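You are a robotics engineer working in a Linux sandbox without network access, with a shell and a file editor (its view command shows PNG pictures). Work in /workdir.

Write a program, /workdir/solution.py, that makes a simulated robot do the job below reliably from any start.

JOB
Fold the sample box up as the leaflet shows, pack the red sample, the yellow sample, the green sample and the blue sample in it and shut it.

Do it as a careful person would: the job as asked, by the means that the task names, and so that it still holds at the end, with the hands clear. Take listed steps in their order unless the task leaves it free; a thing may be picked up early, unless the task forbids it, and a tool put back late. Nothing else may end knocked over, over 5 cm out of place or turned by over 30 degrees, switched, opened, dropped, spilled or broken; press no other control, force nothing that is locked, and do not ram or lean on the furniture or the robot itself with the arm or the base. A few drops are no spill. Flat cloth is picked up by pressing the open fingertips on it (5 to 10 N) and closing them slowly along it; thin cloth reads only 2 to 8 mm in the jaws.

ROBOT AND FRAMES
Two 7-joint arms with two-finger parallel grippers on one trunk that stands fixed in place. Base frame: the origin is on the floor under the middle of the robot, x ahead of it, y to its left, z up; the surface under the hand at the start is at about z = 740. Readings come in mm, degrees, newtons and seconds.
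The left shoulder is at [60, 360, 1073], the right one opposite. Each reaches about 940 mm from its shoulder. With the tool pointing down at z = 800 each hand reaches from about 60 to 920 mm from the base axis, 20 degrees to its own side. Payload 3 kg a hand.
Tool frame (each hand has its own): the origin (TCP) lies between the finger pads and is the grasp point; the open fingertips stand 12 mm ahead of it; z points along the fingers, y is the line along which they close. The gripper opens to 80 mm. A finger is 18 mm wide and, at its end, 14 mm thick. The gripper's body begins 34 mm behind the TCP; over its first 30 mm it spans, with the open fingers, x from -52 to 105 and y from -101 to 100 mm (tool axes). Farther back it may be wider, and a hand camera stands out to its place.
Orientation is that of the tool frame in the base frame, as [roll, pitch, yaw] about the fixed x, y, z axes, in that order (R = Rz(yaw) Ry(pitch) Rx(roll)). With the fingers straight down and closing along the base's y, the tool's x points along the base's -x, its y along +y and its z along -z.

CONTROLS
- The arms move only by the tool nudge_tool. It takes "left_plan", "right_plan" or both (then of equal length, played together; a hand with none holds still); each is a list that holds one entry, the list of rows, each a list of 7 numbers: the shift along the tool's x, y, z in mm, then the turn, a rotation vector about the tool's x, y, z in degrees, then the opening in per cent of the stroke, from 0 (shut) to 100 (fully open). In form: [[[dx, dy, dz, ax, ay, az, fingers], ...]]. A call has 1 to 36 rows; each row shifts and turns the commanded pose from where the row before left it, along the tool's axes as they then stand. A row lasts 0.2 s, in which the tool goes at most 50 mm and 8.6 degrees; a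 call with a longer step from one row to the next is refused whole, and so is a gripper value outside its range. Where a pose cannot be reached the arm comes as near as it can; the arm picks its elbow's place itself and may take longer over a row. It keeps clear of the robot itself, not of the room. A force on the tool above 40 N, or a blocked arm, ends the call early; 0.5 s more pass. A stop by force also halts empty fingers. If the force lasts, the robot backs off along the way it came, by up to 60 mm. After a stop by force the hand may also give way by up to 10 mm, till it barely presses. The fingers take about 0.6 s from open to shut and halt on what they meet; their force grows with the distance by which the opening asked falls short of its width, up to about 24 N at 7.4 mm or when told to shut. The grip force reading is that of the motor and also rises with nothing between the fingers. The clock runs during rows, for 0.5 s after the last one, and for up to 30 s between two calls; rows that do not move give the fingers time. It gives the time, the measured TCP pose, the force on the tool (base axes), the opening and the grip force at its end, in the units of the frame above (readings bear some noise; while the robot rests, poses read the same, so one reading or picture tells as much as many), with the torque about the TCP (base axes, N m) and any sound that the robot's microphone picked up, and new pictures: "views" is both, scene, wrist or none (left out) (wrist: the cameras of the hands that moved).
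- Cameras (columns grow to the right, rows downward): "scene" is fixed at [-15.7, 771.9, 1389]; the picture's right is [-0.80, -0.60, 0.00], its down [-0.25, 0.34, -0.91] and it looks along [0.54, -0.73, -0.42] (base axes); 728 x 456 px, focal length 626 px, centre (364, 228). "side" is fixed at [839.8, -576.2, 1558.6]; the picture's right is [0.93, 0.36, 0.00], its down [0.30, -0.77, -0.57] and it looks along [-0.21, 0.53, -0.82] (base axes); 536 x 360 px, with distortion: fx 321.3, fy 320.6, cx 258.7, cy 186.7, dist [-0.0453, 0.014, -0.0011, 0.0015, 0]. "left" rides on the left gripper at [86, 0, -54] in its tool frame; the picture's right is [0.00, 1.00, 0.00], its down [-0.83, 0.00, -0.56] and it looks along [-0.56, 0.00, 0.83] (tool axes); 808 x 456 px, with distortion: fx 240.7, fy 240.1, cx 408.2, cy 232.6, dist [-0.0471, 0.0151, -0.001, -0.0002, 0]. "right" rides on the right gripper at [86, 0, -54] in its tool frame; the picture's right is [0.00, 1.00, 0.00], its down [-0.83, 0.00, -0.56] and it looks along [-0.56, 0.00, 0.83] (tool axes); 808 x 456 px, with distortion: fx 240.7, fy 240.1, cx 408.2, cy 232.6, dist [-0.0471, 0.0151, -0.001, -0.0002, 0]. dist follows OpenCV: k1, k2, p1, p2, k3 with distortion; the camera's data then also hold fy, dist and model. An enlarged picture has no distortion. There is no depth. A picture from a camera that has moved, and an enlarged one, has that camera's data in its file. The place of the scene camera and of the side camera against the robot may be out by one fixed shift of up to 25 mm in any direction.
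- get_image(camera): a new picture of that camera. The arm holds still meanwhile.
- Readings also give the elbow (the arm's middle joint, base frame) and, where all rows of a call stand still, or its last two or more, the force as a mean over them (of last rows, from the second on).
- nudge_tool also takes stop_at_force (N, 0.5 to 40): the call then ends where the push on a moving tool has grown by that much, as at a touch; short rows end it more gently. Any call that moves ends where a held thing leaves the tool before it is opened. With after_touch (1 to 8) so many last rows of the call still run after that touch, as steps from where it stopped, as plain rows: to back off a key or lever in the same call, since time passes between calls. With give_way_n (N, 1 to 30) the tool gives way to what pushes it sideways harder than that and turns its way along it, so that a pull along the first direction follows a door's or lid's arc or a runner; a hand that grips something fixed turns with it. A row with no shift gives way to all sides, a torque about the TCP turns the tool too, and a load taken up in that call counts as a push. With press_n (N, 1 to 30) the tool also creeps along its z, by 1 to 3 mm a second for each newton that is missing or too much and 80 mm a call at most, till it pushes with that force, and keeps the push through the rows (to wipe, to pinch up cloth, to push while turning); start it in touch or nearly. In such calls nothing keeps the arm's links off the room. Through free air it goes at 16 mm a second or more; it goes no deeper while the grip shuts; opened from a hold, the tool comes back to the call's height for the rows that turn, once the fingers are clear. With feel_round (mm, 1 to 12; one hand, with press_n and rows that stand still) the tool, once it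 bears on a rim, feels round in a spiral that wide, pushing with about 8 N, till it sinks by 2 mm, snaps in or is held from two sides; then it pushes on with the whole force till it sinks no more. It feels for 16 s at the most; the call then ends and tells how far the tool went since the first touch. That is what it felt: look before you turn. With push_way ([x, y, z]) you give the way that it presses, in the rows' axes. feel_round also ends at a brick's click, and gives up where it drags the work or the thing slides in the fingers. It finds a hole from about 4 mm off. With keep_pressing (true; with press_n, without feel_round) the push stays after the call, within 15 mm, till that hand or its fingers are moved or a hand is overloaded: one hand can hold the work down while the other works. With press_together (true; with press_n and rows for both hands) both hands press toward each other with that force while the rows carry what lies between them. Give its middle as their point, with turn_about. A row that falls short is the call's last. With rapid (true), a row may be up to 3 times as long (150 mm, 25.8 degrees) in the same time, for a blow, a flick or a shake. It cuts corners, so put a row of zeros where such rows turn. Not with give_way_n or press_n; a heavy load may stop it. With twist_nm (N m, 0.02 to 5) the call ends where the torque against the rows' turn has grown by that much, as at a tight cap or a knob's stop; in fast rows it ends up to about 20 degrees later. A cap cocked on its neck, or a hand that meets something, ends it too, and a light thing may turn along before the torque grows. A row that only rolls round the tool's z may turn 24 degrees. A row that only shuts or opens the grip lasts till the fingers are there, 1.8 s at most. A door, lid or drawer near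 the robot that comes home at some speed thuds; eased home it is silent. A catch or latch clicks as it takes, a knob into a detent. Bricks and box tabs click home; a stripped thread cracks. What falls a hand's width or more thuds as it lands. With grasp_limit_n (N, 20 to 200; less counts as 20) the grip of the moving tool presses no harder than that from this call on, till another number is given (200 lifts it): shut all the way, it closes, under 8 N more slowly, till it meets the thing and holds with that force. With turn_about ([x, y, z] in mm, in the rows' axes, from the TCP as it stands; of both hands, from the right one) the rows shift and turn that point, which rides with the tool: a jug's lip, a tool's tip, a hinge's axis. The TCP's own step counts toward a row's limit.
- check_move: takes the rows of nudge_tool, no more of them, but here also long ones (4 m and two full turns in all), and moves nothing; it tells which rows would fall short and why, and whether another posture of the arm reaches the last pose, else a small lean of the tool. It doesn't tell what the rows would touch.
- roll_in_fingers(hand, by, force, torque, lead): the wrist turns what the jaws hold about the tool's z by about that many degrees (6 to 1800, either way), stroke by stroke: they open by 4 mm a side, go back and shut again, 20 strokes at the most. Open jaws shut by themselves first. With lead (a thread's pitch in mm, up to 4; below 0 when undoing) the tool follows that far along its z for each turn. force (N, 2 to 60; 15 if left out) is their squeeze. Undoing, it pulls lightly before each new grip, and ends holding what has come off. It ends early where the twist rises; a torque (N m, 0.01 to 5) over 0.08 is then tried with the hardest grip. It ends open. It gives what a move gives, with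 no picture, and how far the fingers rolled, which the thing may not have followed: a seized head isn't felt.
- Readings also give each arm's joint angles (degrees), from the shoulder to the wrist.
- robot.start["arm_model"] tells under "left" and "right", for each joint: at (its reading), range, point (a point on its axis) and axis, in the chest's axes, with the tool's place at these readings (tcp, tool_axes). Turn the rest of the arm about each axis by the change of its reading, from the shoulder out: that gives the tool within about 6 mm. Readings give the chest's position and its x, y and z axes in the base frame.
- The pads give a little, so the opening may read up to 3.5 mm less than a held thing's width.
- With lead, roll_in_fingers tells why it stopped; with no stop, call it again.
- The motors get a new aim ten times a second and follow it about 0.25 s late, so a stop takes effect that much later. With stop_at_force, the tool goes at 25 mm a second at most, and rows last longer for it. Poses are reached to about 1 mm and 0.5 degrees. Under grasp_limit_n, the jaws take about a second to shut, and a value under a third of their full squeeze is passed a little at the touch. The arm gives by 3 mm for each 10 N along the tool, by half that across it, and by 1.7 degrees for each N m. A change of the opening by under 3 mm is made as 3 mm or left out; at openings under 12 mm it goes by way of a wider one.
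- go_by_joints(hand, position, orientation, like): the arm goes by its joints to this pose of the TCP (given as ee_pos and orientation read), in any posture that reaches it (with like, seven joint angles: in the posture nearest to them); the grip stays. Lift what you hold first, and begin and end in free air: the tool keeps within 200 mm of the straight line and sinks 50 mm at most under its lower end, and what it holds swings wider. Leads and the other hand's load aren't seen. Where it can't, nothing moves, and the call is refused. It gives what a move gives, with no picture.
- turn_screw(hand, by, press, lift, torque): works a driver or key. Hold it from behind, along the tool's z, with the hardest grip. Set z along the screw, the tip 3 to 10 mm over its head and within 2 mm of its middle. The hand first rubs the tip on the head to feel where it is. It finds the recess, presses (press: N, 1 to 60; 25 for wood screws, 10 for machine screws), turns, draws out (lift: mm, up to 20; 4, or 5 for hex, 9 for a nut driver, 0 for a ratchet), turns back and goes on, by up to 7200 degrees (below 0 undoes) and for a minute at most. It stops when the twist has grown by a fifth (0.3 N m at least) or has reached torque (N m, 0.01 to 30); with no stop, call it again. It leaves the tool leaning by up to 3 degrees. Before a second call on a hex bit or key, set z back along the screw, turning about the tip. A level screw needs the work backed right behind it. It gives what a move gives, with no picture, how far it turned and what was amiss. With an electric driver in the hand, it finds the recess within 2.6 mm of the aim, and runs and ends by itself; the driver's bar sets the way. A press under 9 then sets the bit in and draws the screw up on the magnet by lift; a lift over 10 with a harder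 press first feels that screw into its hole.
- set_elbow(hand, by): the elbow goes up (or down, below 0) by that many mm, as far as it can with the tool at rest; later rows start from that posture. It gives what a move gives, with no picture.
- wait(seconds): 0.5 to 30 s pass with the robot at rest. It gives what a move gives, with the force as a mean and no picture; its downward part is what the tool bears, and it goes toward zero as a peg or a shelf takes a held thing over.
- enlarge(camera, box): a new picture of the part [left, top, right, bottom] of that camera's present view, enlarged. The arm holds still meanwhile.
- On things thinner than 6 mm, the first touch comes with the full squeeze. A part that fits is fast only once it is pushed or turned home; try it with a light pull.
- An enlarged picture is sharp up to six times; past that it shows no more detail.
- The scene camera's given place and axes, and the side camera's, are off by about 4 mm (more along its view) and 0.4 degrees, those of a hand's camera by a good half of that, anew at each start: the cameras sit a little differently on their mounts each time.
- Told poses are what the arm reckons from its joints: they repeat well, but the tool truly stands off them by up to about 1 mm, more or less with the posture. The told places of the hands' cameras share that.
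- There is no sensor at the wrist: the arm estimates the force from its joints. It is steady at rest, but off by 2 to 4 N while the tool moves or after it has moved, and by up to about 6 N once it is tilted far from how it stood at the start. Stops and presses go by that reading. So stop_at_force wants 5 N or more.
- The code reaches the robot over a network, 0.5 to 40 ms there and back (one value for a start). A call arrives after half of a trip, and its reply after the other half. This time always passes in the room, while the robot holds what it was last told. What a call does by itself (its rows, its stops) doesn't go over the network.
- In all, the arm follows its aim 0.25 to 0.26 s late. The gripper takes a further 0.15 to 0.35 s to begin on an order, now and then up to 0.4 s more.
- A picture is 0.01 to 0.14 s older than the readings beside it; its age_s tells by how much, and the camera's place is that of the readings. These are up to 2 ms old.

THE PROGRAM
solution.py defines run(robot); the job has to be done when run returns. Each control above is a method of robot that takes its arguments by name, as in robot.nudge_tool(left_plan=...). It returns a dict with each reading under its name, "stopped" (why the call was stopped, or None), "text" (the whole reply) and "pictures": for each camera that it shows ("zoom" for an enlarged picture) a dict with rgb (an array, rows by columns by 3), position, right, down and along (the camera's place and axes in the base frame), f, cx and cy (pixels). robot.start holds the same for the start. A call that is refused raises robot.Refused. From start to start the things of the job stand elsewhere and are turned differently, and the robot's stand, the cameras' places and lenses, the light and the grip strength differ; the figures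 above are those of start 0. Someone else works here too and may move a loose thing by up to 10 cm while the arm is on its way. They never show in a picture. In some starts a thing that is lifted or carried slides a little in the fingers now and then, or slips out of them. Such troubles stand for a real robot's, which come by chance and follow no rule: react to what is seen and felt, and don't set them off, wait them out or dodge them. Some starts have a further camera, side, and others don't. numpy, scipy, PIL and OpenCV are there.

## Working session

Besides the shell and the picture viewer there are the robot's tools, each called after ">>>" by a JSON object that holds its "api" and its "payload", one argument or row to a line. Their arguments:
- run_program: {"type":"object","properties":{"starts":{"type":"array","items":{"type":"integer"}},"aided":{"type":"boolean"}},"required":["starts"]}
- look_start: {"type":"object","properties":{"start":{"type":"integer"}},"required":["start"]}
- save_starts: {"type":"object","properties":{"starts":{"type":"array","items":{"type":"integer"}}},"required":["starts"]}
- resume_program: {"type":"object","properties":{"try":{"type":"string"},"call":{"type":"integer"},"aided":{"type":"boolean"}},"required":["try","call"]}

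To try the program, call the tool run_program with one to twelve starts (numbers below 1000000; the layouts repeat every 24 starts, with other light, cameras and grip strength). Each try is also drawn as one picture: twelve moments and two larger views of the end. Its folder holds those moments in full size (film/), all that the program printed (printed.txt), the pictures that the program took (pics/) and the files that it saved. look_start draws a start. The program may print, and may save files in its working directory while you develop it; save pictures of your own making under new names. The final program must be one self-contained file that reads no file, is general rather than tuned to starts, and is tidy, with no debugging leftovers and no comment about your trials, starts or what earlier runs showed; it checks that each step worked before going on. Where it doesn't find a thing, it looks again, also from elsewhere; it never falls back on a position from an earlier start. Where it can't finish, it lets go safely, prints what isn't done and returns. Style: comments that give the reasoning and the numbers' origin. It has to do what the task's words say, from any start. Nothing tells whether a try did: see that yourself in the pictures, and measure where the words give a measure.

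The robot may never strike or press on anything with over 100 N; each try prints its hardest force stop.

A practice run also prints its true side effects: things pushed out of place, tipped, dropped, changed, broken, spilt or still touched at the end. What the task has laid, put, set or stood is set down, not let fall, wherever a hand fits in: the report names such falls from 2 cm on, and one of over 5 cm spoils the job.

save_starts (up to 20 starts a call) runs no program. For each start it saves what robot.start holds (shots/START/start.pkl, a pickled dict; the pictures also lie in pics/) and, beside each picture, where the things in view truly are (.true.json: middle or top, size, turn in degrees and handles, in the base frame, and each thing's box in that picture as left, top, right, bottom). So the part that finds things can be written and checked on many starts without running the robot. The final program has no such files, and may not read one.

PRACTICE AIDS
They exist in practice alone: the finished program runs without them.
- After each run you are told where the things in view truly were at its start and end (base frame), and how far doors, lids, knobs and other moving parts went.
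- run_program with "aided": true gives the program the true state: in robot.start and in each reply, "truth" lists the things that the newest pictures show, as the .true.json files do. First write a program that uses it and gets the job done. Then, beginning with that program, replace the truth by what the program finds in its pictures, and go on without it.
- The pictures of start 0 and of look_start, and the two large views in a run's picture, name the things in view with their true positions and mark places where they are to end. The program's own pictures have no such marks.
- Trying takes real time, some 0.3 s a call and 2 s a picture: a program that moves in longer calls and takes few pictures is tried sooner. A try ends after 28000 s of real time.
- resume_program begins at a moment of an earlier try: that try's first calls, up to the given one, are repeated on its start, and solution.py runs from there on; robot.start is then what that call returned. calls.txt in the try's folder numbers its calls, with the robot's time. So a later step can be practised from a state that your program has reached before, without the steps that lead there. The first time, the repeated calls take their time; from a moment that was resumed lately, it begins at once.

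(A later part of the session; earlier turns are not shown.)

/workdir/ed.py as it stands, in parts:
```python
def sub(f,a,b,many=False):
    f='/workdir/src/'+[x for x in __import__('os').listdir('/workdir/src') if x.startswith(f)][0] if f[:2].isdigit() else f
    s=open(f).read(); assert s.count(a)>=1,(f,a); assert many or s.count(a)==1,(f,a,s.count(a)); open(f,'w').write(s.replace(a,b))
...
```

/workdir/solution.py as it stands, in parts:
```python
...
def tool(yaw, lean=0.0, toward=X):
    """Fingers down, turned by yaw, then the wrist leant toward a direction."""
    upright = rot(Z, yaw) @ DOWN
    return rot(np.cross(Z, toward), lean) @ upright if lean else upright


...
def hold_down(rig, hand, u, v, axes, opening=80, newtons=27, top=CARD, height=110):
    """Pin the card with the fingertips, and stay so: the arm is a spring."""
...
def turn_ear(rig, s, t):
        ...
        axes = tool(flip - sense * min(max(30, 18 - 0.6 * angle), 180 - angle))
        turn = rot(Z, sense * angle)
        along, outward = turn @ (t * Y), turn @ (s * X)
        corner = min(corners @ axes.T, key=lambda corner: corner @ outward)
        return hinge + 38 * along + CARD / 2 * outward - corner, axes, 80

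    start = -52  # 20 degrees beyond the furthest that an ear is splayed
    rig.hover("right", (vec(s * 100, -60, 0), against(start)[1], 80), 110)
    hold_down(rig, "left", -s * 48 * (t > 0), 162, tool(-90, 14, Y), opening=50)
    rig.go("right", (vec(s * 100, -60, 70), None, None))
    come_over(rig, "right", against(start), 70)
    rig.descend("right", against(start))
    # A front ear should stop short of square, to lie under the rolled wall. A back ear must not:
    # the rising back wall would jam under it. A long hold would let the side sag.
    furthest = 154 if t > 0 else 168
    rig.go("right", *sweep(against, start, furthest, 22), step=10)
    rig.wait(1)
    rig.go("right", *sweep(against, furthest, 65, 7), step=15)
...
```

```bash
cd /workdir; cat src/80_lid.py src/90_run.py; cat dev.py
```

```text
# ---------------------------------------------------------------------------
# The back wall and the lid with its wings and flap
# ---------------------------------------------------------------------------

HIGH = 230.0  # clears the lid when it stands up
# For the wings and the flap: a point on the crease, the way out, the way along the crease.
HEMS = {("wing", 1): (vec(LID_U, -216, 0), X, -Y), ("wing", -1): (vec(-LID_U, -216, 0), -X, -Y),
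        "flap": (vec(0, FLAP_V, 0), -Y, -X)}
LEANING = {"back": (-2, 95), "lid": (-4, 100)}


def raise_back(rig, work, length):
    """Tip the tray toward the left hand, so that the right gets a finger under the lid's end.

    length is how far that end lies from the back wall's crease.
    """
    def tipped(angle, opening=0):
        pivot, turn = vec(0, HALF_V + CARD / 2, 0), rot(X, -angle)
        return pivot + turn @ (vec(-20, 68.5, 40) - pivot), turn @ tool(0), opening

    axes, opening = tool(0, 40, -Y), 60 if rig.box["flap"] < 20 else 80

    def hook(v, z):
        """The tip of the lower pad at (v, z)."""
        return vec(20, v, z) - TIP * axes[:, 2] + opening / 2 * axes[:, 1], axes, opening

    def arc(angle, radius=length - 20):
        c, s = cos_sin(angle)
        return hook(-HALF_V - radius * c, radius * s)

    rig.hover("right", hook(-85 - length, 0), HIGH)
    come_over(rig, "left", tipped(0, 40), 110)
    rig.descend("left", tipped(0, 40))
    rig.grip("left", 0)
    if not 5 < rig.width("left") < 13:
        raise Trouble("the front wall is not in the jaws")
    # The hold serves to set the box square again, which the folding has nudged.
    rig.box = rig.box.changed({key: work[key] for key in PLACE})
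    rig.go("left", tipped(0), step=6, turn=3)
    rig.hover("right", hook(-85 - length, 0), HIGH)
    rig.go("left", *sweep(tipped, 0, 15, 5), step=5, turn=3)
    rig.go("right", hook(-80 - length, 75), step=20)
    rig.sync("right")
    under = 21 if rig.box["flap"] < 20 else 24
    hooked = 32 if rig.box["flap"] < 20 else 45
    rig.go("right", arc(under), *sweep(arc, under, hooked, 3), step=10)
    rig.go("left", *sweep(tipped, 15, 0, 5), (tipped(0)[0] - 3 * Z, None, None), step=4, turn=3)
    rig.go("right", *sweep(arc, hooked, 98, 12), step=12)
    rig.wait(SET_TIME)
    rig.go("right", *sweep(arc, 98, 37, 9), arc(37, length + 30), arc(50, length + 80), step=15)
    rig.grip("left", 50)
    rig.rise("left", 110, step=20)
    rig.box = rig.box.changed({"back": 41, "lid": 9})


def bend_in_air(rig, name):
    """Pinch a wing or the flap of the leaning lid and turn the hand about its crease."""
    hinge, outward, along = HEMS[name]
    # The fingers come 30 degrees off a wing's crease: any squarer, the arm would not reach.
    cone, aside = (90, 0) if name == "flap" else (30, FINGER_HALF)
    flip = 180 * (name == ("wing", -1))  # keeps the last joint off its end

    def pinch(back, angle, lift=0.0, opening=0):
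        c, s = cos_sin(angle)
        spoke = c * outward + s * Z
        c, s = cos_sin(cone)
        behind, x = c * along + s * spoke, s * along - c * spoke
        turn, shift = unfold({"back": back})["lid"]
        return (turn @ (hinge + 24 * spoke + lift * Z + TIP * behind - aside * x) + shift,
                turn @ np.stack([x, np.cross(x, behind), -behind], 1) @ rot(Z, flip), opening)

    rig.hover("right", pinch(35, 45, 60, 80), HIGH)
    hold_down(rig, "left", 0, 28, PIN["left"])
    # The open hand comes down half turned and a little too deep, so the lid meets its pad.
    lean = rig.box["back"] + 0.75 * rig.box["lid"] - 10
    rig.go("right", pinch(lean, 45, 60, 80), step=20)
    rig.sync("right")
    rig.go("right", pinch(lean, 45, 0, 80), step=10)
    rig.grip("right", 0)
    if not 0.5 < rig.width("right") < 6:
        raise Trouble("the card is not in the jaws")
    # By the flap, which comes last, the lid is laid down again.
    end = 0 if name == "flap" else 45
    rig.go("right", *sweep(pinch, (lean, 45), (end, 98), 8), step=12)
    rig.wait(5 if name == "flap" else 0.5)
    rig.grip("right", 50)
    rig.shift("right", -60 * rig.aimed("right")[1][:, 2], step=20)
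    rig.rise("left", 110, step=20)
    rig.box = rig.box.changed({name: 50, **({"back": 6, "lid": 5} if name == "flap" else {})})


def crease_on_table(rig, name):
    """Lay a wing or the flap over onto the lid with one fingertip, the table backing the lid."""
    hinge, outward, _ = HEMS[name]
    # A wing must keep 95 degrees to pass inside the side. The flap must keep under 90: the
    # box has no latch, and only the flap's spring against the front wall holds the lid.
    if name == "flap":
        axes, lead, furthest = tool(0), 2, 128
    else:
        axes, lead, furthest, hinge = tool(90), 5, 165, hinge + 36 * Y

    def pad(out, z):
        """The outer pad so far beyond the crease, its tip so far above it."""
        return hinge + (out - 25) * outward + (z + TIP + CARD / 2) * Z, axes, 50

    def against(angle):
        """Leading a little, since the pushed lid gives way."""
        c, s = cos_sin(angle)
        return pad(26 * c + CARD / 2 * s - lead * min(1, (180 - angle) / 60), 26 * s - CARD / 2 * c)

    rig.hover("right", pad(42, 0), 130)
    hold_down(rig, "left", 0, 28, PIN["left"])
    glance(rig, ["right"])
    # The pad takes the cut edge 10 mm above its tip, and by it draws the lid down flat.
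    edge = on_panel(name, rig.box.state, hinge + FLAP * outward) - hinge
    out, z = edge @ outward, edge[2] - CARD / 2 - 10
    rig.descend("right", pad(out + 16, z))
    rig.go("right", pad(out - 3, z), *sweep(against, 80, furthest, 8), step=4)
    rig.wait(SET_TIME)
    rig.go("right", *sweep(against, furthest, 90, 6), pad(12, 28), step=8)
    step_off(rig, "right", 100)
    rig.box = rig.box.changed({name: 0.59 * furthest})


def fold_lid(job):
    """Back wall up, wings and flap in. They set only on the table, so the wall goes up twice."""
    rig = job.rig
    work = job.work = job.work.changed({"x": np.clip(job.work["x"], *WING_REACH)})

    def leaning():
        return rig.box["back"] > 25

    insist(job, "raising the back wall", lambda: raise_back(rig, work, -FLAP_V + FLAP - HALF_V), leaning, LEANING, HIGH)
    for name in HEMS:
        insist(job, "bending a wing or the flap", lambda: bend_in_air(rig, name),
               lambda: rig.box[name] > 35, {**LEANING, name: (-4, 110)}, HIGH)
    for name, least in (("flap", 64), (("wing", 1), 91), (("wing", -1), 91)):
        insist(job, "creasing a wing or the flap", lambda: crease_on_table(rig, name),
               lambda: rig.box[name] > least, {name: (20, 130)})
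    insist(job, "raising the back wall", lambda: raise_back(rig, work, -FLAP_V - HALF_V), leaning, LEANING, HIGH)


def shut_lid(rig):
    """The right hand swings the lid over while the left steadies the box, then tucks the flap in."""
    def on_lid(back, lid, lean=30, radius=95):
        """The shut fingertips on the lid's outer face, so far from its crease."""
        axes = tool(90, lean, -Y)
        turn, shift = unfold({"back": back, "lid": lid})["lid"]
        point = turn @ vec(0, LID_V - radius, -CARD / 2) + shift
        return point - TIP * axes[:, 2] - 7.5 * abs(turn[:, 2] @ axes[:, 0]) * turn[:, 2], axes, 0

    def corner(v, z):
        """The left hand, leaning back, with its fingertips' lowest corner at (v, z)."""
        axes = tool(-90, 25, Y)
        return vec(0, v, z) - axes @ vec(-FINGER_HALF, 0, TIP), axes, 80

    def on_flap(angle):
        _, v, z = on_panel("flap", {"back": 90.5, "lid": 69, "flap": angle}, (0, FLAP_V - FLAP, -CARD / 2))
        return corner(v - 1.2, z - 2.7)

    # A lid that has been swung before is too limp to take the back wall quite up with it. The
    # fingers then start nearer its crease, to draw it along, and follow the flap further in.
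    back, lid = rig.box["back"] - 5, rig.box["lid"] - 4
    radius, tucked = (85, 108) if lid > 20 else (95, 102)
    start = back, lid, np.clip(80 - 0.52 * (back + lid), 30, 60), radius
    behind, axes, _ = on_lid(*start)
    rig.hover("right", (behind + vec(0, -45, 100), axes, 0), HIGH)
    hold_down(rig, "left", 0, 70, tool(-90, 45, Y), newtons=20, top=RIM)
    rig.go("right", (behind + vec(0, -45, 100), axes, 0), (behind + vec(0, -40, 5), axes, 0), step=20)
    rig.sync("right")
    upright = min(lid + 8, 58)
    rig.go("right", on_lid(*start), *sweep(on_lid, start, (88, upright, 30, 95), 8),
           *sweep(on_lid, (88, upright), (90.5, 58), 6), step=12)
    rig.box = rig.box.changed({"back": 48, "lid": 36})  # as it would spring back now
    # Straight up first: a finger that slid on the wall would drag the box along.
    rig.shift("left", 12 * Z, step=4)
    rig.shift("left", 40 * Y, step=10)
    try:
        rig.go("left", corner(95, 62), step=5)
        rig.go("right", on_lid(90.5, 69), step=6)
        rig.go("left", on_flap(rig.box["flap"]), *sweep(on_flap, rig.box["flap"], tucked, 5), step=3, hold=1)
        if rig.at("left")[1] > on_flap(tucked)[0][1] + 5:
            raise Trouble("the flap is not tucked in")
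        for angle in (75, 81):
            rig.go("right", on_lid(90, angle), step=4, hold=1)
            if rig.force("right")[2] > 15:
                raise Trouble("the lid jams")
    except Trouble:
        # Rising under the finger, the lid would push the box away: the left hand stops that.
        rig.go("left", corner(95, 62), corner(77, 25), step=5)
        rig.go("right", *sweep(on_lid, (90, 62, 30), (40, 28, 45), 8), step=12)
        raise
    rig.shift("left", vec(0, 30, 10), step=10)
    rig.shift("left", vec(0, 60, 60), step=20)
    # A little past level: the lid comes up again by some degrees.
    for angle in (86, 90, 93, 96):
        rig.go("right", on_lid(90, angle), step=4, hold=1)
        if rig.force("right")[2] > 12:
            break
    rig.wait(SET_TIME)
    rig.go("right", on_lid(90, 88), on_lid(90, 80), step=2)
    rig.shift("right", vec(0, -50, 80), step=10)
    rig.box = rig.box.changed({"back": 88, "lid": 93, "flap": 86})
# ---------------------------------------------------------------------------
# The job
# ---------------------------------------------------------------------------

def get_ready(job):
    """Find everything, make room and slide the blank to where both arms can work on it."""
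    rig = job.rig
    overview = survey(rig)
    job.table = Table(overview, rig.box)
    for name in HUES:
        if not job.see(name, overview):
            search(job, name)
    job.table.map_heights(job.samples.values())
    job.work = choose_work_place(job.table, rig.box, job.samples.values())
    clear_the_way(job)
    slide_blank(job)
    stand_clear(rig, "right")
    rig.sink["left"] += feel_height(rig, "left", 0, 95, tool(-90))


def pack_all(job):
    """Pack the samples in their order, until one look into the box shows all four."""
    for _ in range(3):
        for name in HUES:
            pack(job, name)
        views = inspect(job.rig, LEANING, HIGH)
        for name in HUES:
            if not job.see(name, views):
                search(job, name)
        if all(job.is_packed(name) for name in HUES):
            return
    if not all(job.is_inside(name) for name in HUES):
        raise Trouble("the samples do not all stay in the box")


def shut(job):
    """Shut the lid until it is seen to stay so, within 8 degrees of level."""
    rig = job.rig
    for _ in range(4):
        try:
            shut_lid(rig)
        except Trouble as trouble:
            print(f"shutting the lid: {trouble}")
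            let_go(rig)
        inspect(rig, LEANING, HIGH)
        if rig.box["back"] > 80 and rig.box["back"] + rig.box["lid"] > 172:
            return
    raise Trouble("the lid does not stay shut")


def run(robot):
    job = Job(robot)
    steps = [("finding the things", lambda: get_ready(job)),
             ("folding the tray", lambda: fold_tray(job)),
             ("folding the lid", lambda: fold_lid(job)),
             ("packing the samples", lambda: pack_all(job)),
             ("shutting the lid", lambda: shut(job))]
    while steps:
        try:
            steps[0][1]()
        except Exception as trouble:  # whatever the cause, the hands have to let go
            print(f"Stopped at: {trouble}. Not done: {', '.join(what for what, _ in steps)}.")
            let_go(job.rig)
            return
        del steps[0]
    print("The box is folded, packed and shut.")

# ======================= development wrapper (not part of the program) =======================
import pickle, base64, traceback, time, zlib
np.set_printoptions(precision=1, suppress=True, linewidth=220)
SHORT={('side',-1):'NS',('side',1):'FS',('ear',-1,1):'NFE',('ear',1,1):'FFE',('ear',-1,-1):'NBE',('ear',1,-1):'FBE','front':'FW','top':'WT','inner':'IW','back':'BW','lid':'LID','flap':'FL',('wing',-1):'NW',('wing',1):'FWG'}
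TRUE={'right side':'NS','left side':'FS','right front ear':'NFE','left front ear':'FFE','right back ear':'NBE','left back ear':'FBE','front wall':'FW','wall top':'WT','inner wall':'IW','back wall':'BW','lid':'LID','lid flap':'FL','right lid wing':'NW','left lid wing':'FWG'}
class Dev:
    n=0; T={}; rig=None; looks=[]; gap=(99,); trace=False; points={}; t0=time.time(); fmax=(0,)
class Spy:
    def __init__(s,robot): s.r=robot; s.start=robot.start; s.Refused=robot.Refused; s.see(robot.start)
    def see(s,r):
        for t in r.get('truth') or []: Dev.T[t['name'].replace('sample box ','')]=dict(t,n=Dev.n)
    def __getattr__(s,name):
        def call(**k):
            if Dev.trace and name=='nudge_tool': k['views']='wrist'
            r=getattr(s.r,name)(**k)
            Dev.n+=1
            s.see(r)
            if name=='go_by_joints': print(f'  #{Dev.n} unwind',k['hand'],np.round(Dev.rig.reading[k['hand']+'_joint angles'][:3]),'->',np.round(r[k['hand']+'_joint angles'][:3]),r['stopped'] or '')
            if name=='set_elbow' and (VERBOSE or r['stopped']): print(f'  #{Dev.n} elbow',k,np.round(Dev.rig.reading[k['hand']+'_joint angles'][:5]),'->',np.round(r[k['hand']+'_joint angles'][:5]),r['stopped'] or '')
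            if 'left_joint angles' in r: Dev.extra.setdefault('calls',[]).append((Dev.n,name,{k:v for k,v in r.items() if k.startswith(('left_','right_','stopped'))},'other arm' in r['text']))
            if name=='nudge_tool':
                ex=[l for l in r['text'].split('\n') if not l.startswith(('t:','left_','right_','chest','stops so','left joints','right joints','truth','picture','hardest')) and l.strip()]
                if ex and not ('stop_at_force' in k and len(ex)==1): print(f'  #{Dev.n} TXT',[e[:170] for e in ex])
                if Dev.trace:
                    g=Dev.rig; g.reading=r; f=lambda v:','.join(f'{x:.0f}' for x in v)
                    print(f'  #{Dev.n}',*[f"{h[0]}({f(g.at(h))}) F({f(g.force(h))}) w{g.width(h):.0f}" for h in HANDS if h+'_plan' in k],true_line(Dev.trace))
            return r
        return call
def true_line(only=None):
    if 'sample box' not in Dev.T: return ''
    b=Dev.T['sample box']
    return ' '.join(f"{v}{Dev.T[k]['now']:.0f}" for k,v in TRUE.items() if k in Dev.T and Dev.T[k]['n']==Dev.n and abs(Dev.T[k]['now'])>.5 and (only is True or not only or v in only))+f" |{b['centre'][0]:.0f},{b['centre'][1]:.0f},{b['centre'][2]-741:.0f} y{wrap(b['yaw']-180):.0f} t{b['tilt']}"
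def true_state():
    if 'sample box' not in Dev.T: return None
    b=Dev.T['sample box']; inv={v:k for k,v in SHORT.items()}
    return {'x':b['centre'][0],'y':b['centre'][1],'z':740.,'yaw':wrap(b['yaw']-180),**{inv[v]:Dev.T[k]['now'] for k,v in TRUE.items() if k in Dev.T}}
def pack_view(v):
    d={k:x for k,x in v.__dict__.items() if k not in('colour','pale','hands','rgb')}; d['mount']=v.mount.copy()
    d['png']=cv2.imencode('.png',v.rgb)[1]; d['handposes']=v.handposes; return d
_View_init=View.__init__
def _vi(s,picture,mount,own,other): _View_init(s,picture,mount,own,other); s.handposes=(own,other); s.n=Dev.n
View.__init__=_vi
_fit_box=fit_box
def fit_box(box,views,scans):
    t=time.time(); r=_fit_box(box,views,scans); T=true_state()
    Dev.looks.append(dict(n=Dev.n,prior=box.state,views=[pack_view(v) for v in views],scans=scans,fit=r and r.state,truth=T))
    e=r or box; sup=support(e,views)
    line=f"#{Dev.n} look{len(views)} {'ok' if r else 'NONE'} {sup[0]}/{sup[1]} {time.time()-t:.0f}s "
    if T:
        line+=f"d({e['x']-T['x']:.1f},{e['y']-T['y']:.1f},{e['yaw']-T['yaw']:.1f}) "+' '.join(f"{SHORT[k]}{e[k]:.0f}/{T[k]:.0f}" for k in SHORT if k in T and (k in scans or abs(e[k]-T[k])>3))
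    else: line+=f"({e['x']:.1f},{e['y']:.1f},{e['yaw']:.1f}) "+' '.join(f"{SHORT[k]}{e[k]:.0f}" for k in SHORT if k in scans or abs(e[k]-box[k])>3)
    if len(views)>1 or not r or VERBOSE or np.linalg.norm(e.origin-box.origin)>4: print(line)
    return r
_BODY=[block(-22,22,-100,100,-100,-34),block(-32,32,-102,102,-100,-55),block(-52,-28,-17,17,-80,-46),block(74,112,-15,15,-80,-47),block(-48,48,-48,48,-260,-100)]
def hand_gap(a,b):
    pts=np.vstack([HAND_POINTS,finger_points(a[2])])@a[1].T+a[0]; q=(pts-b[0])@b[1]
    S=_BODY+[block(-9,9,s*b[2]/2,s*(b[2]/2+15),-34,12) for s in(-1,1)]
    return min((q@x.normals.T-x.offsets).max(1).min() for x in S)
_paths=Rig.paths
def _p(s,routes,step,turn):
    P=_paths(s,routes,step,turn); n=len(next(iter(P.values())))
    for i in range(n):
        a,b=[(q[0]+s.offset(h),q[1],q[2]) for h in HANDS for q in [P[h][i] if h in P else s.aim[h]]]
        if np.linalg.norm(a[0]-b[0])<330:
            g=min(hand_gap(a,b),hand_gap(b,a))
            if g<Dev.gap[0]: Dev.gap=(g,Dev.n+1)
    return P
Rig.paths=_p
def stage(name):
    f=globals()[name]
    def w(*a,**k):
        job=Dev.job; tag=name+str([x for x in a[1:] if isinstance(x,(int,str,tuple))] or '')
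        Dev.points[Dev.n]=(tag,job_state(job)); Dev.gap=(99,); n0=Dev.n; old=Dev.trace
        if name in TRACE: Dev.trace=TRACE[name]
        print(f'>> #{Dev.n} {tag} t={job.rig.reading["t"]:.0f} real={time.time()-Dev.t0:.0f}')
        try: return f(*a,**k)
        finally:
            Dev.trace=old
            if Dev.gap[0]<12: print('   hand gap',round(Dev.gap[0]),'at',Dev.gap[1])
    globals()[name]=w
def job_state(job):
    g=job.rig; d=dict(box=g.box.state,mount=g.mount,sink=g.sink,aim=g.aim,clicks=g.clicks)
    for k,v in job.__dict__.items():
        if k=='table' and v is not None: d[k]={a:b for a,b in v.__dict__.items() if a in('level','edge','right_end','left_end','heights')}
        elif k=='samples': d[k]={a:b and (b.foot,b.yaw,b.slope,b.roll) for a,b in v.items()}
        elif k=='work' and v is not None: d[k]=v.state
        elif k!='rig': d[k]=v
    return zlib.compress(pickle.dumps(d))
def load_state(job,blob):
    d=pickle.loads(zlib.decompress(base64.b64decode(blob))); g=job.rig
    g.box=Box(d.pop('box')); g.mount=d.pop('mount'); g.sink=d.pop('sink'); g.aim=d.pop('aim'); g.clicks=d.pop('clicks')
    for k,v in d.items():
        if k=='table' and v is not None: job.table=Table.__new__(Table); job.table.__dict__.update(v)
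        elif k=='samples': job.samples={a:b and Sample(*b) for a,b in v.items()}
        elif k=='work' and v is not None: job.work=Box(v)
        else: setattr(job,k,v)
for _n in STAGES:
    if _n in globals(): stage(_n)
_Job_init=Job.__init__
def _ji(s,robot):
    _Job_init(s,robot); Dev.job=s; Dev.rig=s.rig
    if RESUME: load_state(s,RESUME[1]); Dev.n=RESUME[0]
Job.__init__=_ji
_run=run
def run(robot):
    Dev.n=0; Dev.T={}; Dev.looks=[]; Dev.points={}; Dev.t0=time.time(); Dev.extra={}
    try: (globals().get('experiment') or _run)(Spy(robot))
    except Exception: print(traceback.format_exc()[-900:])
    finally:
        print('END',Dev.n,true_line(),f'real={time.time()-Dev.t0:.0f}')
        pickle.dump(dict(looks=Dev.looks,points=Dev.points,extra=Dev.extra,T=Dev.T),open('data.pkl','wb'))
        print('\n'*4000)
_see=Job.see
def _s(job,name,views,near=None):
    t=time.time(); ok=_see(job,name,views,near); T=Dev.T.get(name+' sample'); s=job.samples.get(name)
    Dev.extra.setdefault('sees',[]).append(dict(n=Dev.n,name=name,views=[pack_view(v) for v in views],box=job.rig.box.state,ok=ok,fit=s and (s.foot,s.yaw),truth=T))
    if ok and (s.roll or s.slope or (T and T['tilt']>10)) and views[0].pose()[0][2]<1200 and np.linalg.norm(s.foot-views[0].pose()[0])<450: print(f'#{Dev.n} see{len(views)} {name}',s.foot+MIDDLE,f'yaw{s.yaw:.0f} slope{s.slope:.0f} roll{wrap(s.roll):.0f}',T and (T['centre'],T['yaw'],T['tilt']))
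    elif len(views)==2 and near is not None and (not ok or not T or np.linalg.norm(s.foot[:2]-T['centre'][:2])<25): pass
    elif not ok: print(f'#{Dev.n} see {name} NONE')
    elif T:
        d=s.foot[:2]-T['centre'][:2]; a=wrap(s.yaw-T['yaw'],180)
        if VERBOSE or np.linalg.norm(d)>5 or abs(a)>6: print(f"#{Dev.n} see {name} d({d[0]:.1f},{d[1]:.1f},{a:.0f}) tilt{T.get('tilt')} {time.time()-t:.0f}s")
    elif VERBOSE: print(f'#{Dev.n} see {name}',s.foot,round(s.yaw))
    return ok
Job.see=_s
_carry=carry
def carry(job,name,plan):
    h,g,o,t=plan; s=job.samples[name]
    print(f"   {h} cost{g.cost:.0f}{' E' if g.size>50 else ''} askew{g.askew} aside{g.aside} lean{np.degrees(np.arccos(-g.axes[2,2])):.0f} open{o} ({s.foot[0]:.0f},{s.foot[1]:.0f})->({t.foot[0]:.0f},{t.foot[1]:.0f},{t.yaw:.0f})")
    r=_carry(job,name,plan); T=Dev.T.get(name+' sample')
    if T: print('   off',np.array(T['centre'])-t.foot,round(wrap(T['yaw']-t.yaw,180)),'tilt',T.get('tilt'),true_line(['BW']))
    return r
_mh=Table.map_heights
def _m(s,samples):
    _mh(s,samples); Dev.extra['table']=dict(views=[pack_view(v) for v in s.views],box=Dev.rig.box.state,heights=s.heights,samples={k:(v.foot,v.yaw) for k,v in Dev.job.samples.items()})
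    print(f'   edge{s.edge:.0f} ends {s.right_end:.0f} {s.left_end:.0f}')
Table.map_heights=_m
```

```bash
cd /workdir; d=$(ls -d runs/084*start59*); echo $d; grep -v '^\s*$' $d/printed.txt | grep -n -i -B4 -A4 'force\|233' | head -60; cat spikes.py | head -40
```

```text
runs/084_start59
12-#127 look2 ok 700/700 0s d(2.5,2.4,0.2) FS88/88 FFE-22/-20 FBE-20/-20
13->> #127 raise_side[-1] t=251 real=297
14-#156 look2 ok 681/682 3s d(1.7,1.9,-0.4) NS93/93 NFE-37/-37 NBE-37/-37
15->> #156 turn_ear[-1, -1] t=322 real=381
16:turning an ear in: stopped in row 4 (left hand): the force on the tool passed its limit at 233 N (the readings are from after the stop); the commanded pose is now the measured one
17-  #175 unwind left [-34.  -6.  56.] -> [ 4. -4. 18.] 
18-#179 look2 ok 530/540 4s d(2.3,2.2,-0.1) NBE-25/-25
19->> #179 drag_blank t=366 real=432
20-#196 look2 ok 631/641 0s d(2.4,2.2,-0.1) NBE-25/-25
import sys,glob,re; from core import *
for d in sorted(glob.glob('/workdir/runs/*/data.pkl')):
    run=d.split('/')[-2]
    if int(run[:3])<int(sys.argv[1]): continue
    D=pickle.load(open(d,'rb')); C=D['extra'].get('calls',[]); f=lambda v:','.join(f'{x:.0f}' for x in v)
    for i,(n,name,r,_) in enumerate(C):
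        s=r['stopped'] or ''
        if 'its limit' not in s or not i: continue
        h='left' if 'left hand' in s else 'right'; p=C[i-1][2]
        Ls=[l for l in D['looks'] if l['n']<=n and l['fit']]
        if not Ls: continue
        box=Box(Ls[-1]['fit']); st=[v[0] for k,v in D['points'].items() if k<n][-1:]
        ax=Rotation.from_euler('xyz',p[h+'_orientation'],degrees=True).as_matrix()
        print(run,n,st and st[0][:22],h[0],re.search(r'at (\d+) N',s).group(1)+'N','row',re.search(r'row (\d+)',s) and re.search(r'row (\d+)',s).group(1),f"({f(box.from_base(p[h+'_ee_pos']))})->({f(box.from_base(r[h+'_ee_pos']))}) F({f(vec(*p[h+'_ft_force'])@box.axes)}) w{p[h+'_width']:.0f} lean{np.degrees(np.arccos(-ax[2,2])):.1f}")
```

```bash
cd /workdir; python3 - <<'E'
from ed import *
sub('75','''    hold_down(rig, "left", -s * 48 * (t > 0), 162, tool(-90, 14, Y), opening=50)
''','''    # At the front the pin stands aside and at the card's very end, or the forearms would touch.
    hold_down(rig, "left", *((-s * 48, 162) if t > 0 else (0, 157)), tool(-90, 14, Y), opening=50)
''')
E
./build.py final; awk 'length>120{print FILENAME": "FNR": "length}' solution.py; python3 -m pyflakes solution.py 2>&1 | head; grep -n -i -E '\b(run [0-9]+|trial|start [0-9]|layout|debug|TODO|earlier)\b' solution.py; grep -n 'print(' solution.py; grep -n 'open(\|pickle\|truth' solution.py; cat src/30_camera.py src/40_fit.py
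```

```text
2336 lines
python3.13: No module named pyflakes
449:            trial = apply(numbers)
450:            return np.concatenate([np.sum(e.view.project(trial.rims(e.which)[0]) * e.normals, 1)
479:        for score, trial in sorted(((score + 2 * merit(trial, views, which[::2], 2.5), trial)
480:                                    for score, trial in trials), key=lambda r: -r[0]):
481:            if len(ranked) < keep and all(max(abs(trial[n] - b[n]) for n in names) > 5 for _, b in ranked):
482:                ranked.append((score, trial))
483:    return [trial for _, trial in ranked]
653:            trial = max((rated(best[1].moved(s * size * step)) for step in steps for s in (-1, 1)),
655:            if trial[0] <= best[0]:
657:            best = trial
1354:            fit = max([fit] + others, key=lambda trial: merit(trial, views) + 5 * (trial is fit))
1647:        print(f"moving the {name} sample: {trouble}")
1722:        print(f"drawing the {name} sample off the wall: {trouble}")
1770:            print(f"{what}: {trouble}")
2313:            print(f"shutting the lid: {trouble}")
2332:            print(f"Stopped at: {trouble}. Not done: {', '.join(what for what, _ in steps)}.")
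2336:    print("The box is folded, packed and shut.")
# ---------------------------------------------------------------------------
# Hand cameras
# ---------------------------------------------------------------------------

def hand_solids(position, axes, width):
    """Blocks a little larger than a gripper and its wrist, to tell what it hides."""
    parts = [block(-35, 35, -105, 105, -110, -32), block(-58, 120, -25, 25, -110, -42),
             block(-60, 60, -60, 60, -300, -100)]
    for s in (-1, 1):
        parts.append(block(-12, 12, s * (width / 2 - 2), s * (width / 2 + 17), -10, 15))
        parts.append(block(-13, 13, s * (width / 2 - 2), s * (width / 2 + 30), -36, -4))
    return [(part, axes, position, "hand") for part in parts]


class View:
    """One picture of a hand camera, with the hands as they stood."""

    def __init__(self, picture, mount, own_hand, other_hand):
        self.rgb = picture["rgb"]
        self.height, self.width = self.rgb.shape[:2]
        self.told_eye = vec(*picture["position"])
        told = np.stack([picture[k] for k in ("right", "down", "along")], 1)
        self.told_axes = Rotation.from_matrix(told).as_matrix()
        self.focal = vec(picture["f"], picture.get("fy") or picture["f"])
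        self.centre = vec(picture["cx"], picture["cy"])
        self.dist = np.zeros(5) if picture.get("dist") is None else vec(*picture["dist"])
        # Shared by all views of this hand: the camera's shift and turn on its mount,
        # then the arm's own offset in x and y.
        self.mount = mount
        # The block round the own camera is left out: the eye is inside it.
        own = hand_solids(*own_hand)
        self.hands = [own[0]] + own[3:] + hand_solids(*other_hand)
        # The palest tenth of any picture is card or paper, which gives the white. Card is
        # both bright and colourless; the table is nearly as bright but tinted, so every
        # bit of tint is counted against the brightness.
        smooth = cv2.GaussianBlur(self.rgb.astype(np.float32), (0, 0), 0.7)
        least = smooth.min(2)
        self.colour = smooth / np.median(smooth[least >= np.percentile(least, 90)], 0)
        self.pale = np.maximum(2.5 * self.colour.min(2) - 1.5 * self.colour.max(2), 0)

    def pose(self):
        turn = Rotation.from_rotvec(self.mount[3:6], degrees=True).as_matrix()
        eye = self.told_eye + self.told_axes @ self.mount[:3] + vec(*self.mount[6:], 0)
        return eye, self.told_axes @ turn

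    def project(self, points):
        """Pixels of base-frame points; far off the picture if behind the camera."""
        eye, axes = self.pose()
        local = (np.asarray(points, float) - eye) @ axes
        depth = np.maximum(local[..., 2], 1e-3)
        x, y = np.clip(local[..., 0] / depth, -4, 4), np.clip(local[..., 1] / depth, -4, 4)
        k1, k2, p1, p2, k3 = self.dist
        r2 = x * x + y * y
        radial = 1 + r2 * (k1 + r2 * (k2 + r2 * k3))
        return self.centre + self.focal * np.stack(
            [x * radial + 2 * p1 * x * y + p2 * (r2 + 2 * x * x),
             y * radial + p1 * (r2 + 2 * y * y) + 2 * p2 * x * y], -1)

    def rays(self, pixels):
        matrix = np.array([[self.focal[0], 0, self.centre[0]],
                           [0, self.focal[1], self.centre[1]], [0, 0, 1]])
        flat = cv2.undistortPoints(np.reshape(pixels, (-1, 1, 2)).astype(float), matrix, self.dist)
        return np.c_[flat.reshape(-1, 2), np.ones(len(flat))] @ self.pose()[1].T

    def shows(self, pixels, margin=4):
        return np.all((pixels > margin) & (pixels < vec(self.width, self.height) - 1 - margin), -1)

    def first_hit(self, rays, solids):
        """For each ray: the solid that it meets (-1: none), if at a cut edge, and how far."""
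        eye = self.pose()[0]
        nearest = np.full(len(rays), np.inf)
        which, cut = np.full(len(rays), -1), np.zeros(len(rays), bool)
        for index, (solid, axes, origin, _) in enumerate(solids):
            reach, face = solid.hit((eye - origin) @ axes, rays @ axes)
            closer = reach < nearest
            nearest[closer], which[closer], cut[closer] = reach[closer], index, solid.cut[face[closer]]
        return which, cut, nearest

    def sees(self, points, solids=()):
        """Which points are in the picture and not behind a hand or these solids."""
        points = np.asarray(points, float)
        reach = self.first_hit(points - self.pose()[0], self.hands + list(solids))[2]
        return self.shows(self.project(points)) & (reach > 0.98)


def lookup(image, pixels):
    pixels = np.asarray(pixels, np.float32)
    grid = pixels.reshape(len(pixels), -1, 2)
    values = cv2.remap(image, grid[..., 0], grid[..., 1], cv2.INTER_LINEAR,
                       borderMode=cv2.BORDER_REPLICATE)
    return values.reshape(pixels.shape[:-1] + image.shape[2:])
# ---------------------------------------------------------------------------
# Fitting the box to pictures by its edges
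# ---------------------------------------------------------------------------

EDGE_STEP = 0.10  # least fall in paleness over 2 px that counts as an edge; grain gives ~0.03
ALL_RIMS = np.arange(len(RIM_PANEL))
MOUNT_SPREAD = [3, 3, 3, 0.3, 0.3, 0.3]  # mm and degrees, from the robot's data


class Edges:
    """The rim points where a view should show white card end against something darker."""

    def __init__(self, view, box, which=ALL_RIMS):
        points, along, facing = box.rims(which)
        sight = view.pose()[0] - points
        distance = np.linalg.norm(sight, axis=1)
        crease = RIM_FACE[which] == 0
        # A crease's outline lies half the card's thickness beside its axis.
        beside = np.cross(along, sight)
        beside /= np.linalg.norm(beside, axis=1)[:, None]
        pixels = view.project(points + CARD / 2 * beside * crease[:, None])
        step = view.project(points + along) - view.project(points)
        normals = np.c_[-step[:, 1], step[:, 0]] / (np.linalg.norm(step, axis=1)[:, None] + 1e-9)
        # A face seen flatter than 10 degrees is too thin to give an edge.
        keep = view.shows(pixels, 6) & (crease | (np.sum(sight * facing, 1) > 0.17 * distance))
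        if keep.any():
            solids = box.solids() + view.hands
            is_card = np.array([name in PANELS for *_, name in solids] + [False])
            probes = np.vstack([pixels[keep] + d * normals[keep] for d in (-2.0, 0.8, 2.5)])
            hit, cut, depth = (a.reshape(3, -1) for a in view.first_hit(view.rays(probes), solids))
            own_depth = -sight[keep] @ view.pose()[1][:, 2]
            white = is_card[hit[0]] & ~cut[0] & (np.abs(depth[0] - own_depth) < 12)
            dark = (hit[1:] == -1) | (cut[1:] & ~crease[keep])
            keep[keep] = white & dark.all(0)
        self.view, self.which = view, which[keep]
        self.pixels, self.normals = pixels[keep], normals[keep]

    def search(self, reach):
        """Offset (px) and strength of the best falling edge within reach of each point."""
        if not len(self.which):
            return np.zeros(0), np.zeros(0)
        steps = np.arange(-reach - 1.5, reach + 1.6, 0.5)
        line = self.pixels[:, None] + steps[:, None] * self.normals[:, None]
        aside = self.normals[:, None, ::-1] * vec(1, -1)
        profile = np.mean([lookup(self.view.pale, line + d * aside) for d in (-1.5, 0, 1.5)], 0)
        fall = profile[:, :-4] - profile[:, 4:]
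        offsets = steps[2:-2]
        best = 1 + np.argmax(fall[:, 1:-1] * np.exp(-0.5 * (offsets[1:-1] / reach) ** 2), 1)
        before, peak, after = (fall[np.arange(len(best)), best + d] for d in (-1, 0, 1))
        bend = np.minimum(before - 2 * peak + after, -1e-6)
        return offsets[best] + 0.5 * np.clip(0.5 * (before - after) / bend, -1, 1), peak

    def found(self, reach=2.0):
        offset, strength = self.search(reach)
        return (strength > EDGE_STEP) & (np.abs(offset) < reach + 0.3)


def support(box, views, which=ALL_RIMS, reach=2.0):
    """How many edge points the views bear out, and how many they should show."""
    found = np.concatenate([Edges(view, box, which).found(reach) for view in views])
    return int(found.sum()), len(found)


def merit(box, views, which=ALL_RIMS, reach=2.0):
    """Edges found less half of those missed: shade can hide an edge, but seldom makes one."""
    found, expected = support(box, views, which, reach)
    return found - 0.5 * (expected - found)


def refine(box, views, free, reaches=(8, 5, 3, 2), mounts=(), which=ALL_RIMS):
    """Robust least squares on the edge offsets.

    free maps each value that may change to how far it may well be off, which keeps a
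    crease that no picture shows where it was. With mounts, those cameras are fitted too.
    """
    keys = list(free)
    spread = np.r_[[free[k] for k in keys], MOUNT_SPREAD * len(mounts)]
    values = np.concatenate([[box[k] for k in keys], *(m[:6] for m in mounts)])
    expected = np.r_[values[:len(keys)], np.zeros(6 * len(mounts))]

    def apply(numbers):
        for i, mount in enumerate(mounts):
            mount[:6] = numbers[len(keys) + 6 * i:][:6]
        return box.changed(dict(zip(keys, numbers)))

    for reach in reaches:
        edges = [Edges(view, apply(values), which) for view in views]
        offset, strength = (np.concatenate(c) for c in zip(*(e.search(reach) for e in edges)))

        def across(numbers):
            trial = apply(numbers)
            return np.concatenate([np.sum(e.view.project(trial.rims(e.which)[0]) * e.normals, 1)
                                   for e in edges])

        here = across(values)
        slope = np.stack([across(values + 0.01 * d) - here for d in np.eye(len(values))], 1) / 0.01
        step = np.zeros(len(values))
        for scale in (reach, reach * 0.7, reach * 0.5, reach * 0.5):
            # Neighbouring points share their errors, so each counts as a 2 px measurement.
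            weight = 0.25 * (strength > EDGE_STEP) / (1 + ((offset - slope @ step) / scale) ** 2) ** 2
            step = np.linalg.solve(slope.T @ (slope * weight[:, None]) + np.diag(spread ** -2.0),
                                   slope.T @ (weight * offset) + (expected - values) / spread ** 2)
        values = values + step
    return apply(values)


def scan_creases(box, views, scans, keep=6):
    """The likeliest settings of these creases, each tried over its whole range.

    They are taken from the base outward, in steps that move what they carry by 2.5 mm.
    A narrow wall tells little of its own angle, so several settings are followed up.
    """
    names, ranked = list(scans), [(0.0, box)]
    for i, name in enumerate(names):
        which = ALL_RIMS[rims_carried_by([name]) & ~rims_carried_by(names[i + 1:])]
        panel = PANELS[name]
        lever = np.linalg.norm(np.cross(RIM_POINT[which] - panel.hinge, panel.axis), axis=1).max()
        trials = [(score - 0.02 * abs(angle - box[name]), start.changed({name: angle})) for score, start in ranked
                  for angle in np.arange(*scans[name], np.degrees(2.5 / max(lever, 30)))]
        ranked = []
        for score, trial in sorted(((score + 2 * merit(trial, views, which[::2], 2.5), trial)
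                                    for score, trial in trials), key=lambda r: -r[0]):
            if len(ranked) < keep and all(max(abs(trial[n] - b[n]) for n in names) > 5 for _, b in ranked):
                ranked.append((score, trial))
    return [trial for _, trial in ranked]


def search_places(box, view, reach_x, reach_y, reach_yaw, rims, step=8.0):
    """The six likeliest places of the box in one view, by trying a grid of them."""
    smooth = cv2.GaussianBlur(view.pale, (0, 0), 1.2)
    slope = np.stack(np.gradient(smooth)[::-1], -1)
    # Every edge counts alike, so that the table's edge against the floor does not win.
    slope /= np.maximum(np.linalg.norm(slope, axis=2, keepdims=True), EDGE_STEP / 2)
    pixel = np.linalg.norm(view.pose()[0] - box.origin) / view.focal[0]
    slope = cv2.GaussianBlur(slope, (0, 0), 0.4 * step / pixel)
    shifts = np.array([(x, y, 0) for x in np.arange(-reach_x, reach_x + 1, step)
                       for y in np.arange(-reach_y, reach_y + 1, step)])
    ranked = []
    for yaw in box["yaw"] + np.arange(-reach_yaw, reach_yaw + 1, step / 2.5):
        turned = box.changed({"yaw": yaw})
        which = Edges(view, turned, rims).which
        if not len(which):
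            continue
        points, along, _ = turned.rims(which[::len(which) // 100 + 1])
        pixels = view.project(points + shifts[:, None])
        way = view.project(points + along + shifts[:, None]) - pixels
        here = lookup(slope, pixels)
        fall = (here[..., 0] * way[..., 1] - here[..., 1] * way[..., 0]) / (np.linalg.norm(way, axis=2) + 1e-9)
        scores = np.mean(fall * view.shows(pixels), 1)
        x, y, _ = box.origin + shifts[scores.argmax()]
        ranked.append((scores.max(), turned.changed({"x": x, "y": y})))
    return [place for _, place in sorted(ranked, key=lambda r: -r[0])[:6]]


def relocate(box, views, reach_x, reach_y, reach_yaw, rims=ALL_RIMS):
    places = [refine(place, views, {"x": 10, "y": 10, "yaw": 4}, (12, 8, 5, 3), which=rims)
              for view in views for place in search_places(box, view, reach_x, reach_y, reach_yaw, rims)]
    return max(places + [box], key=lambda place: merit(place, views, rims, 4.0))
```

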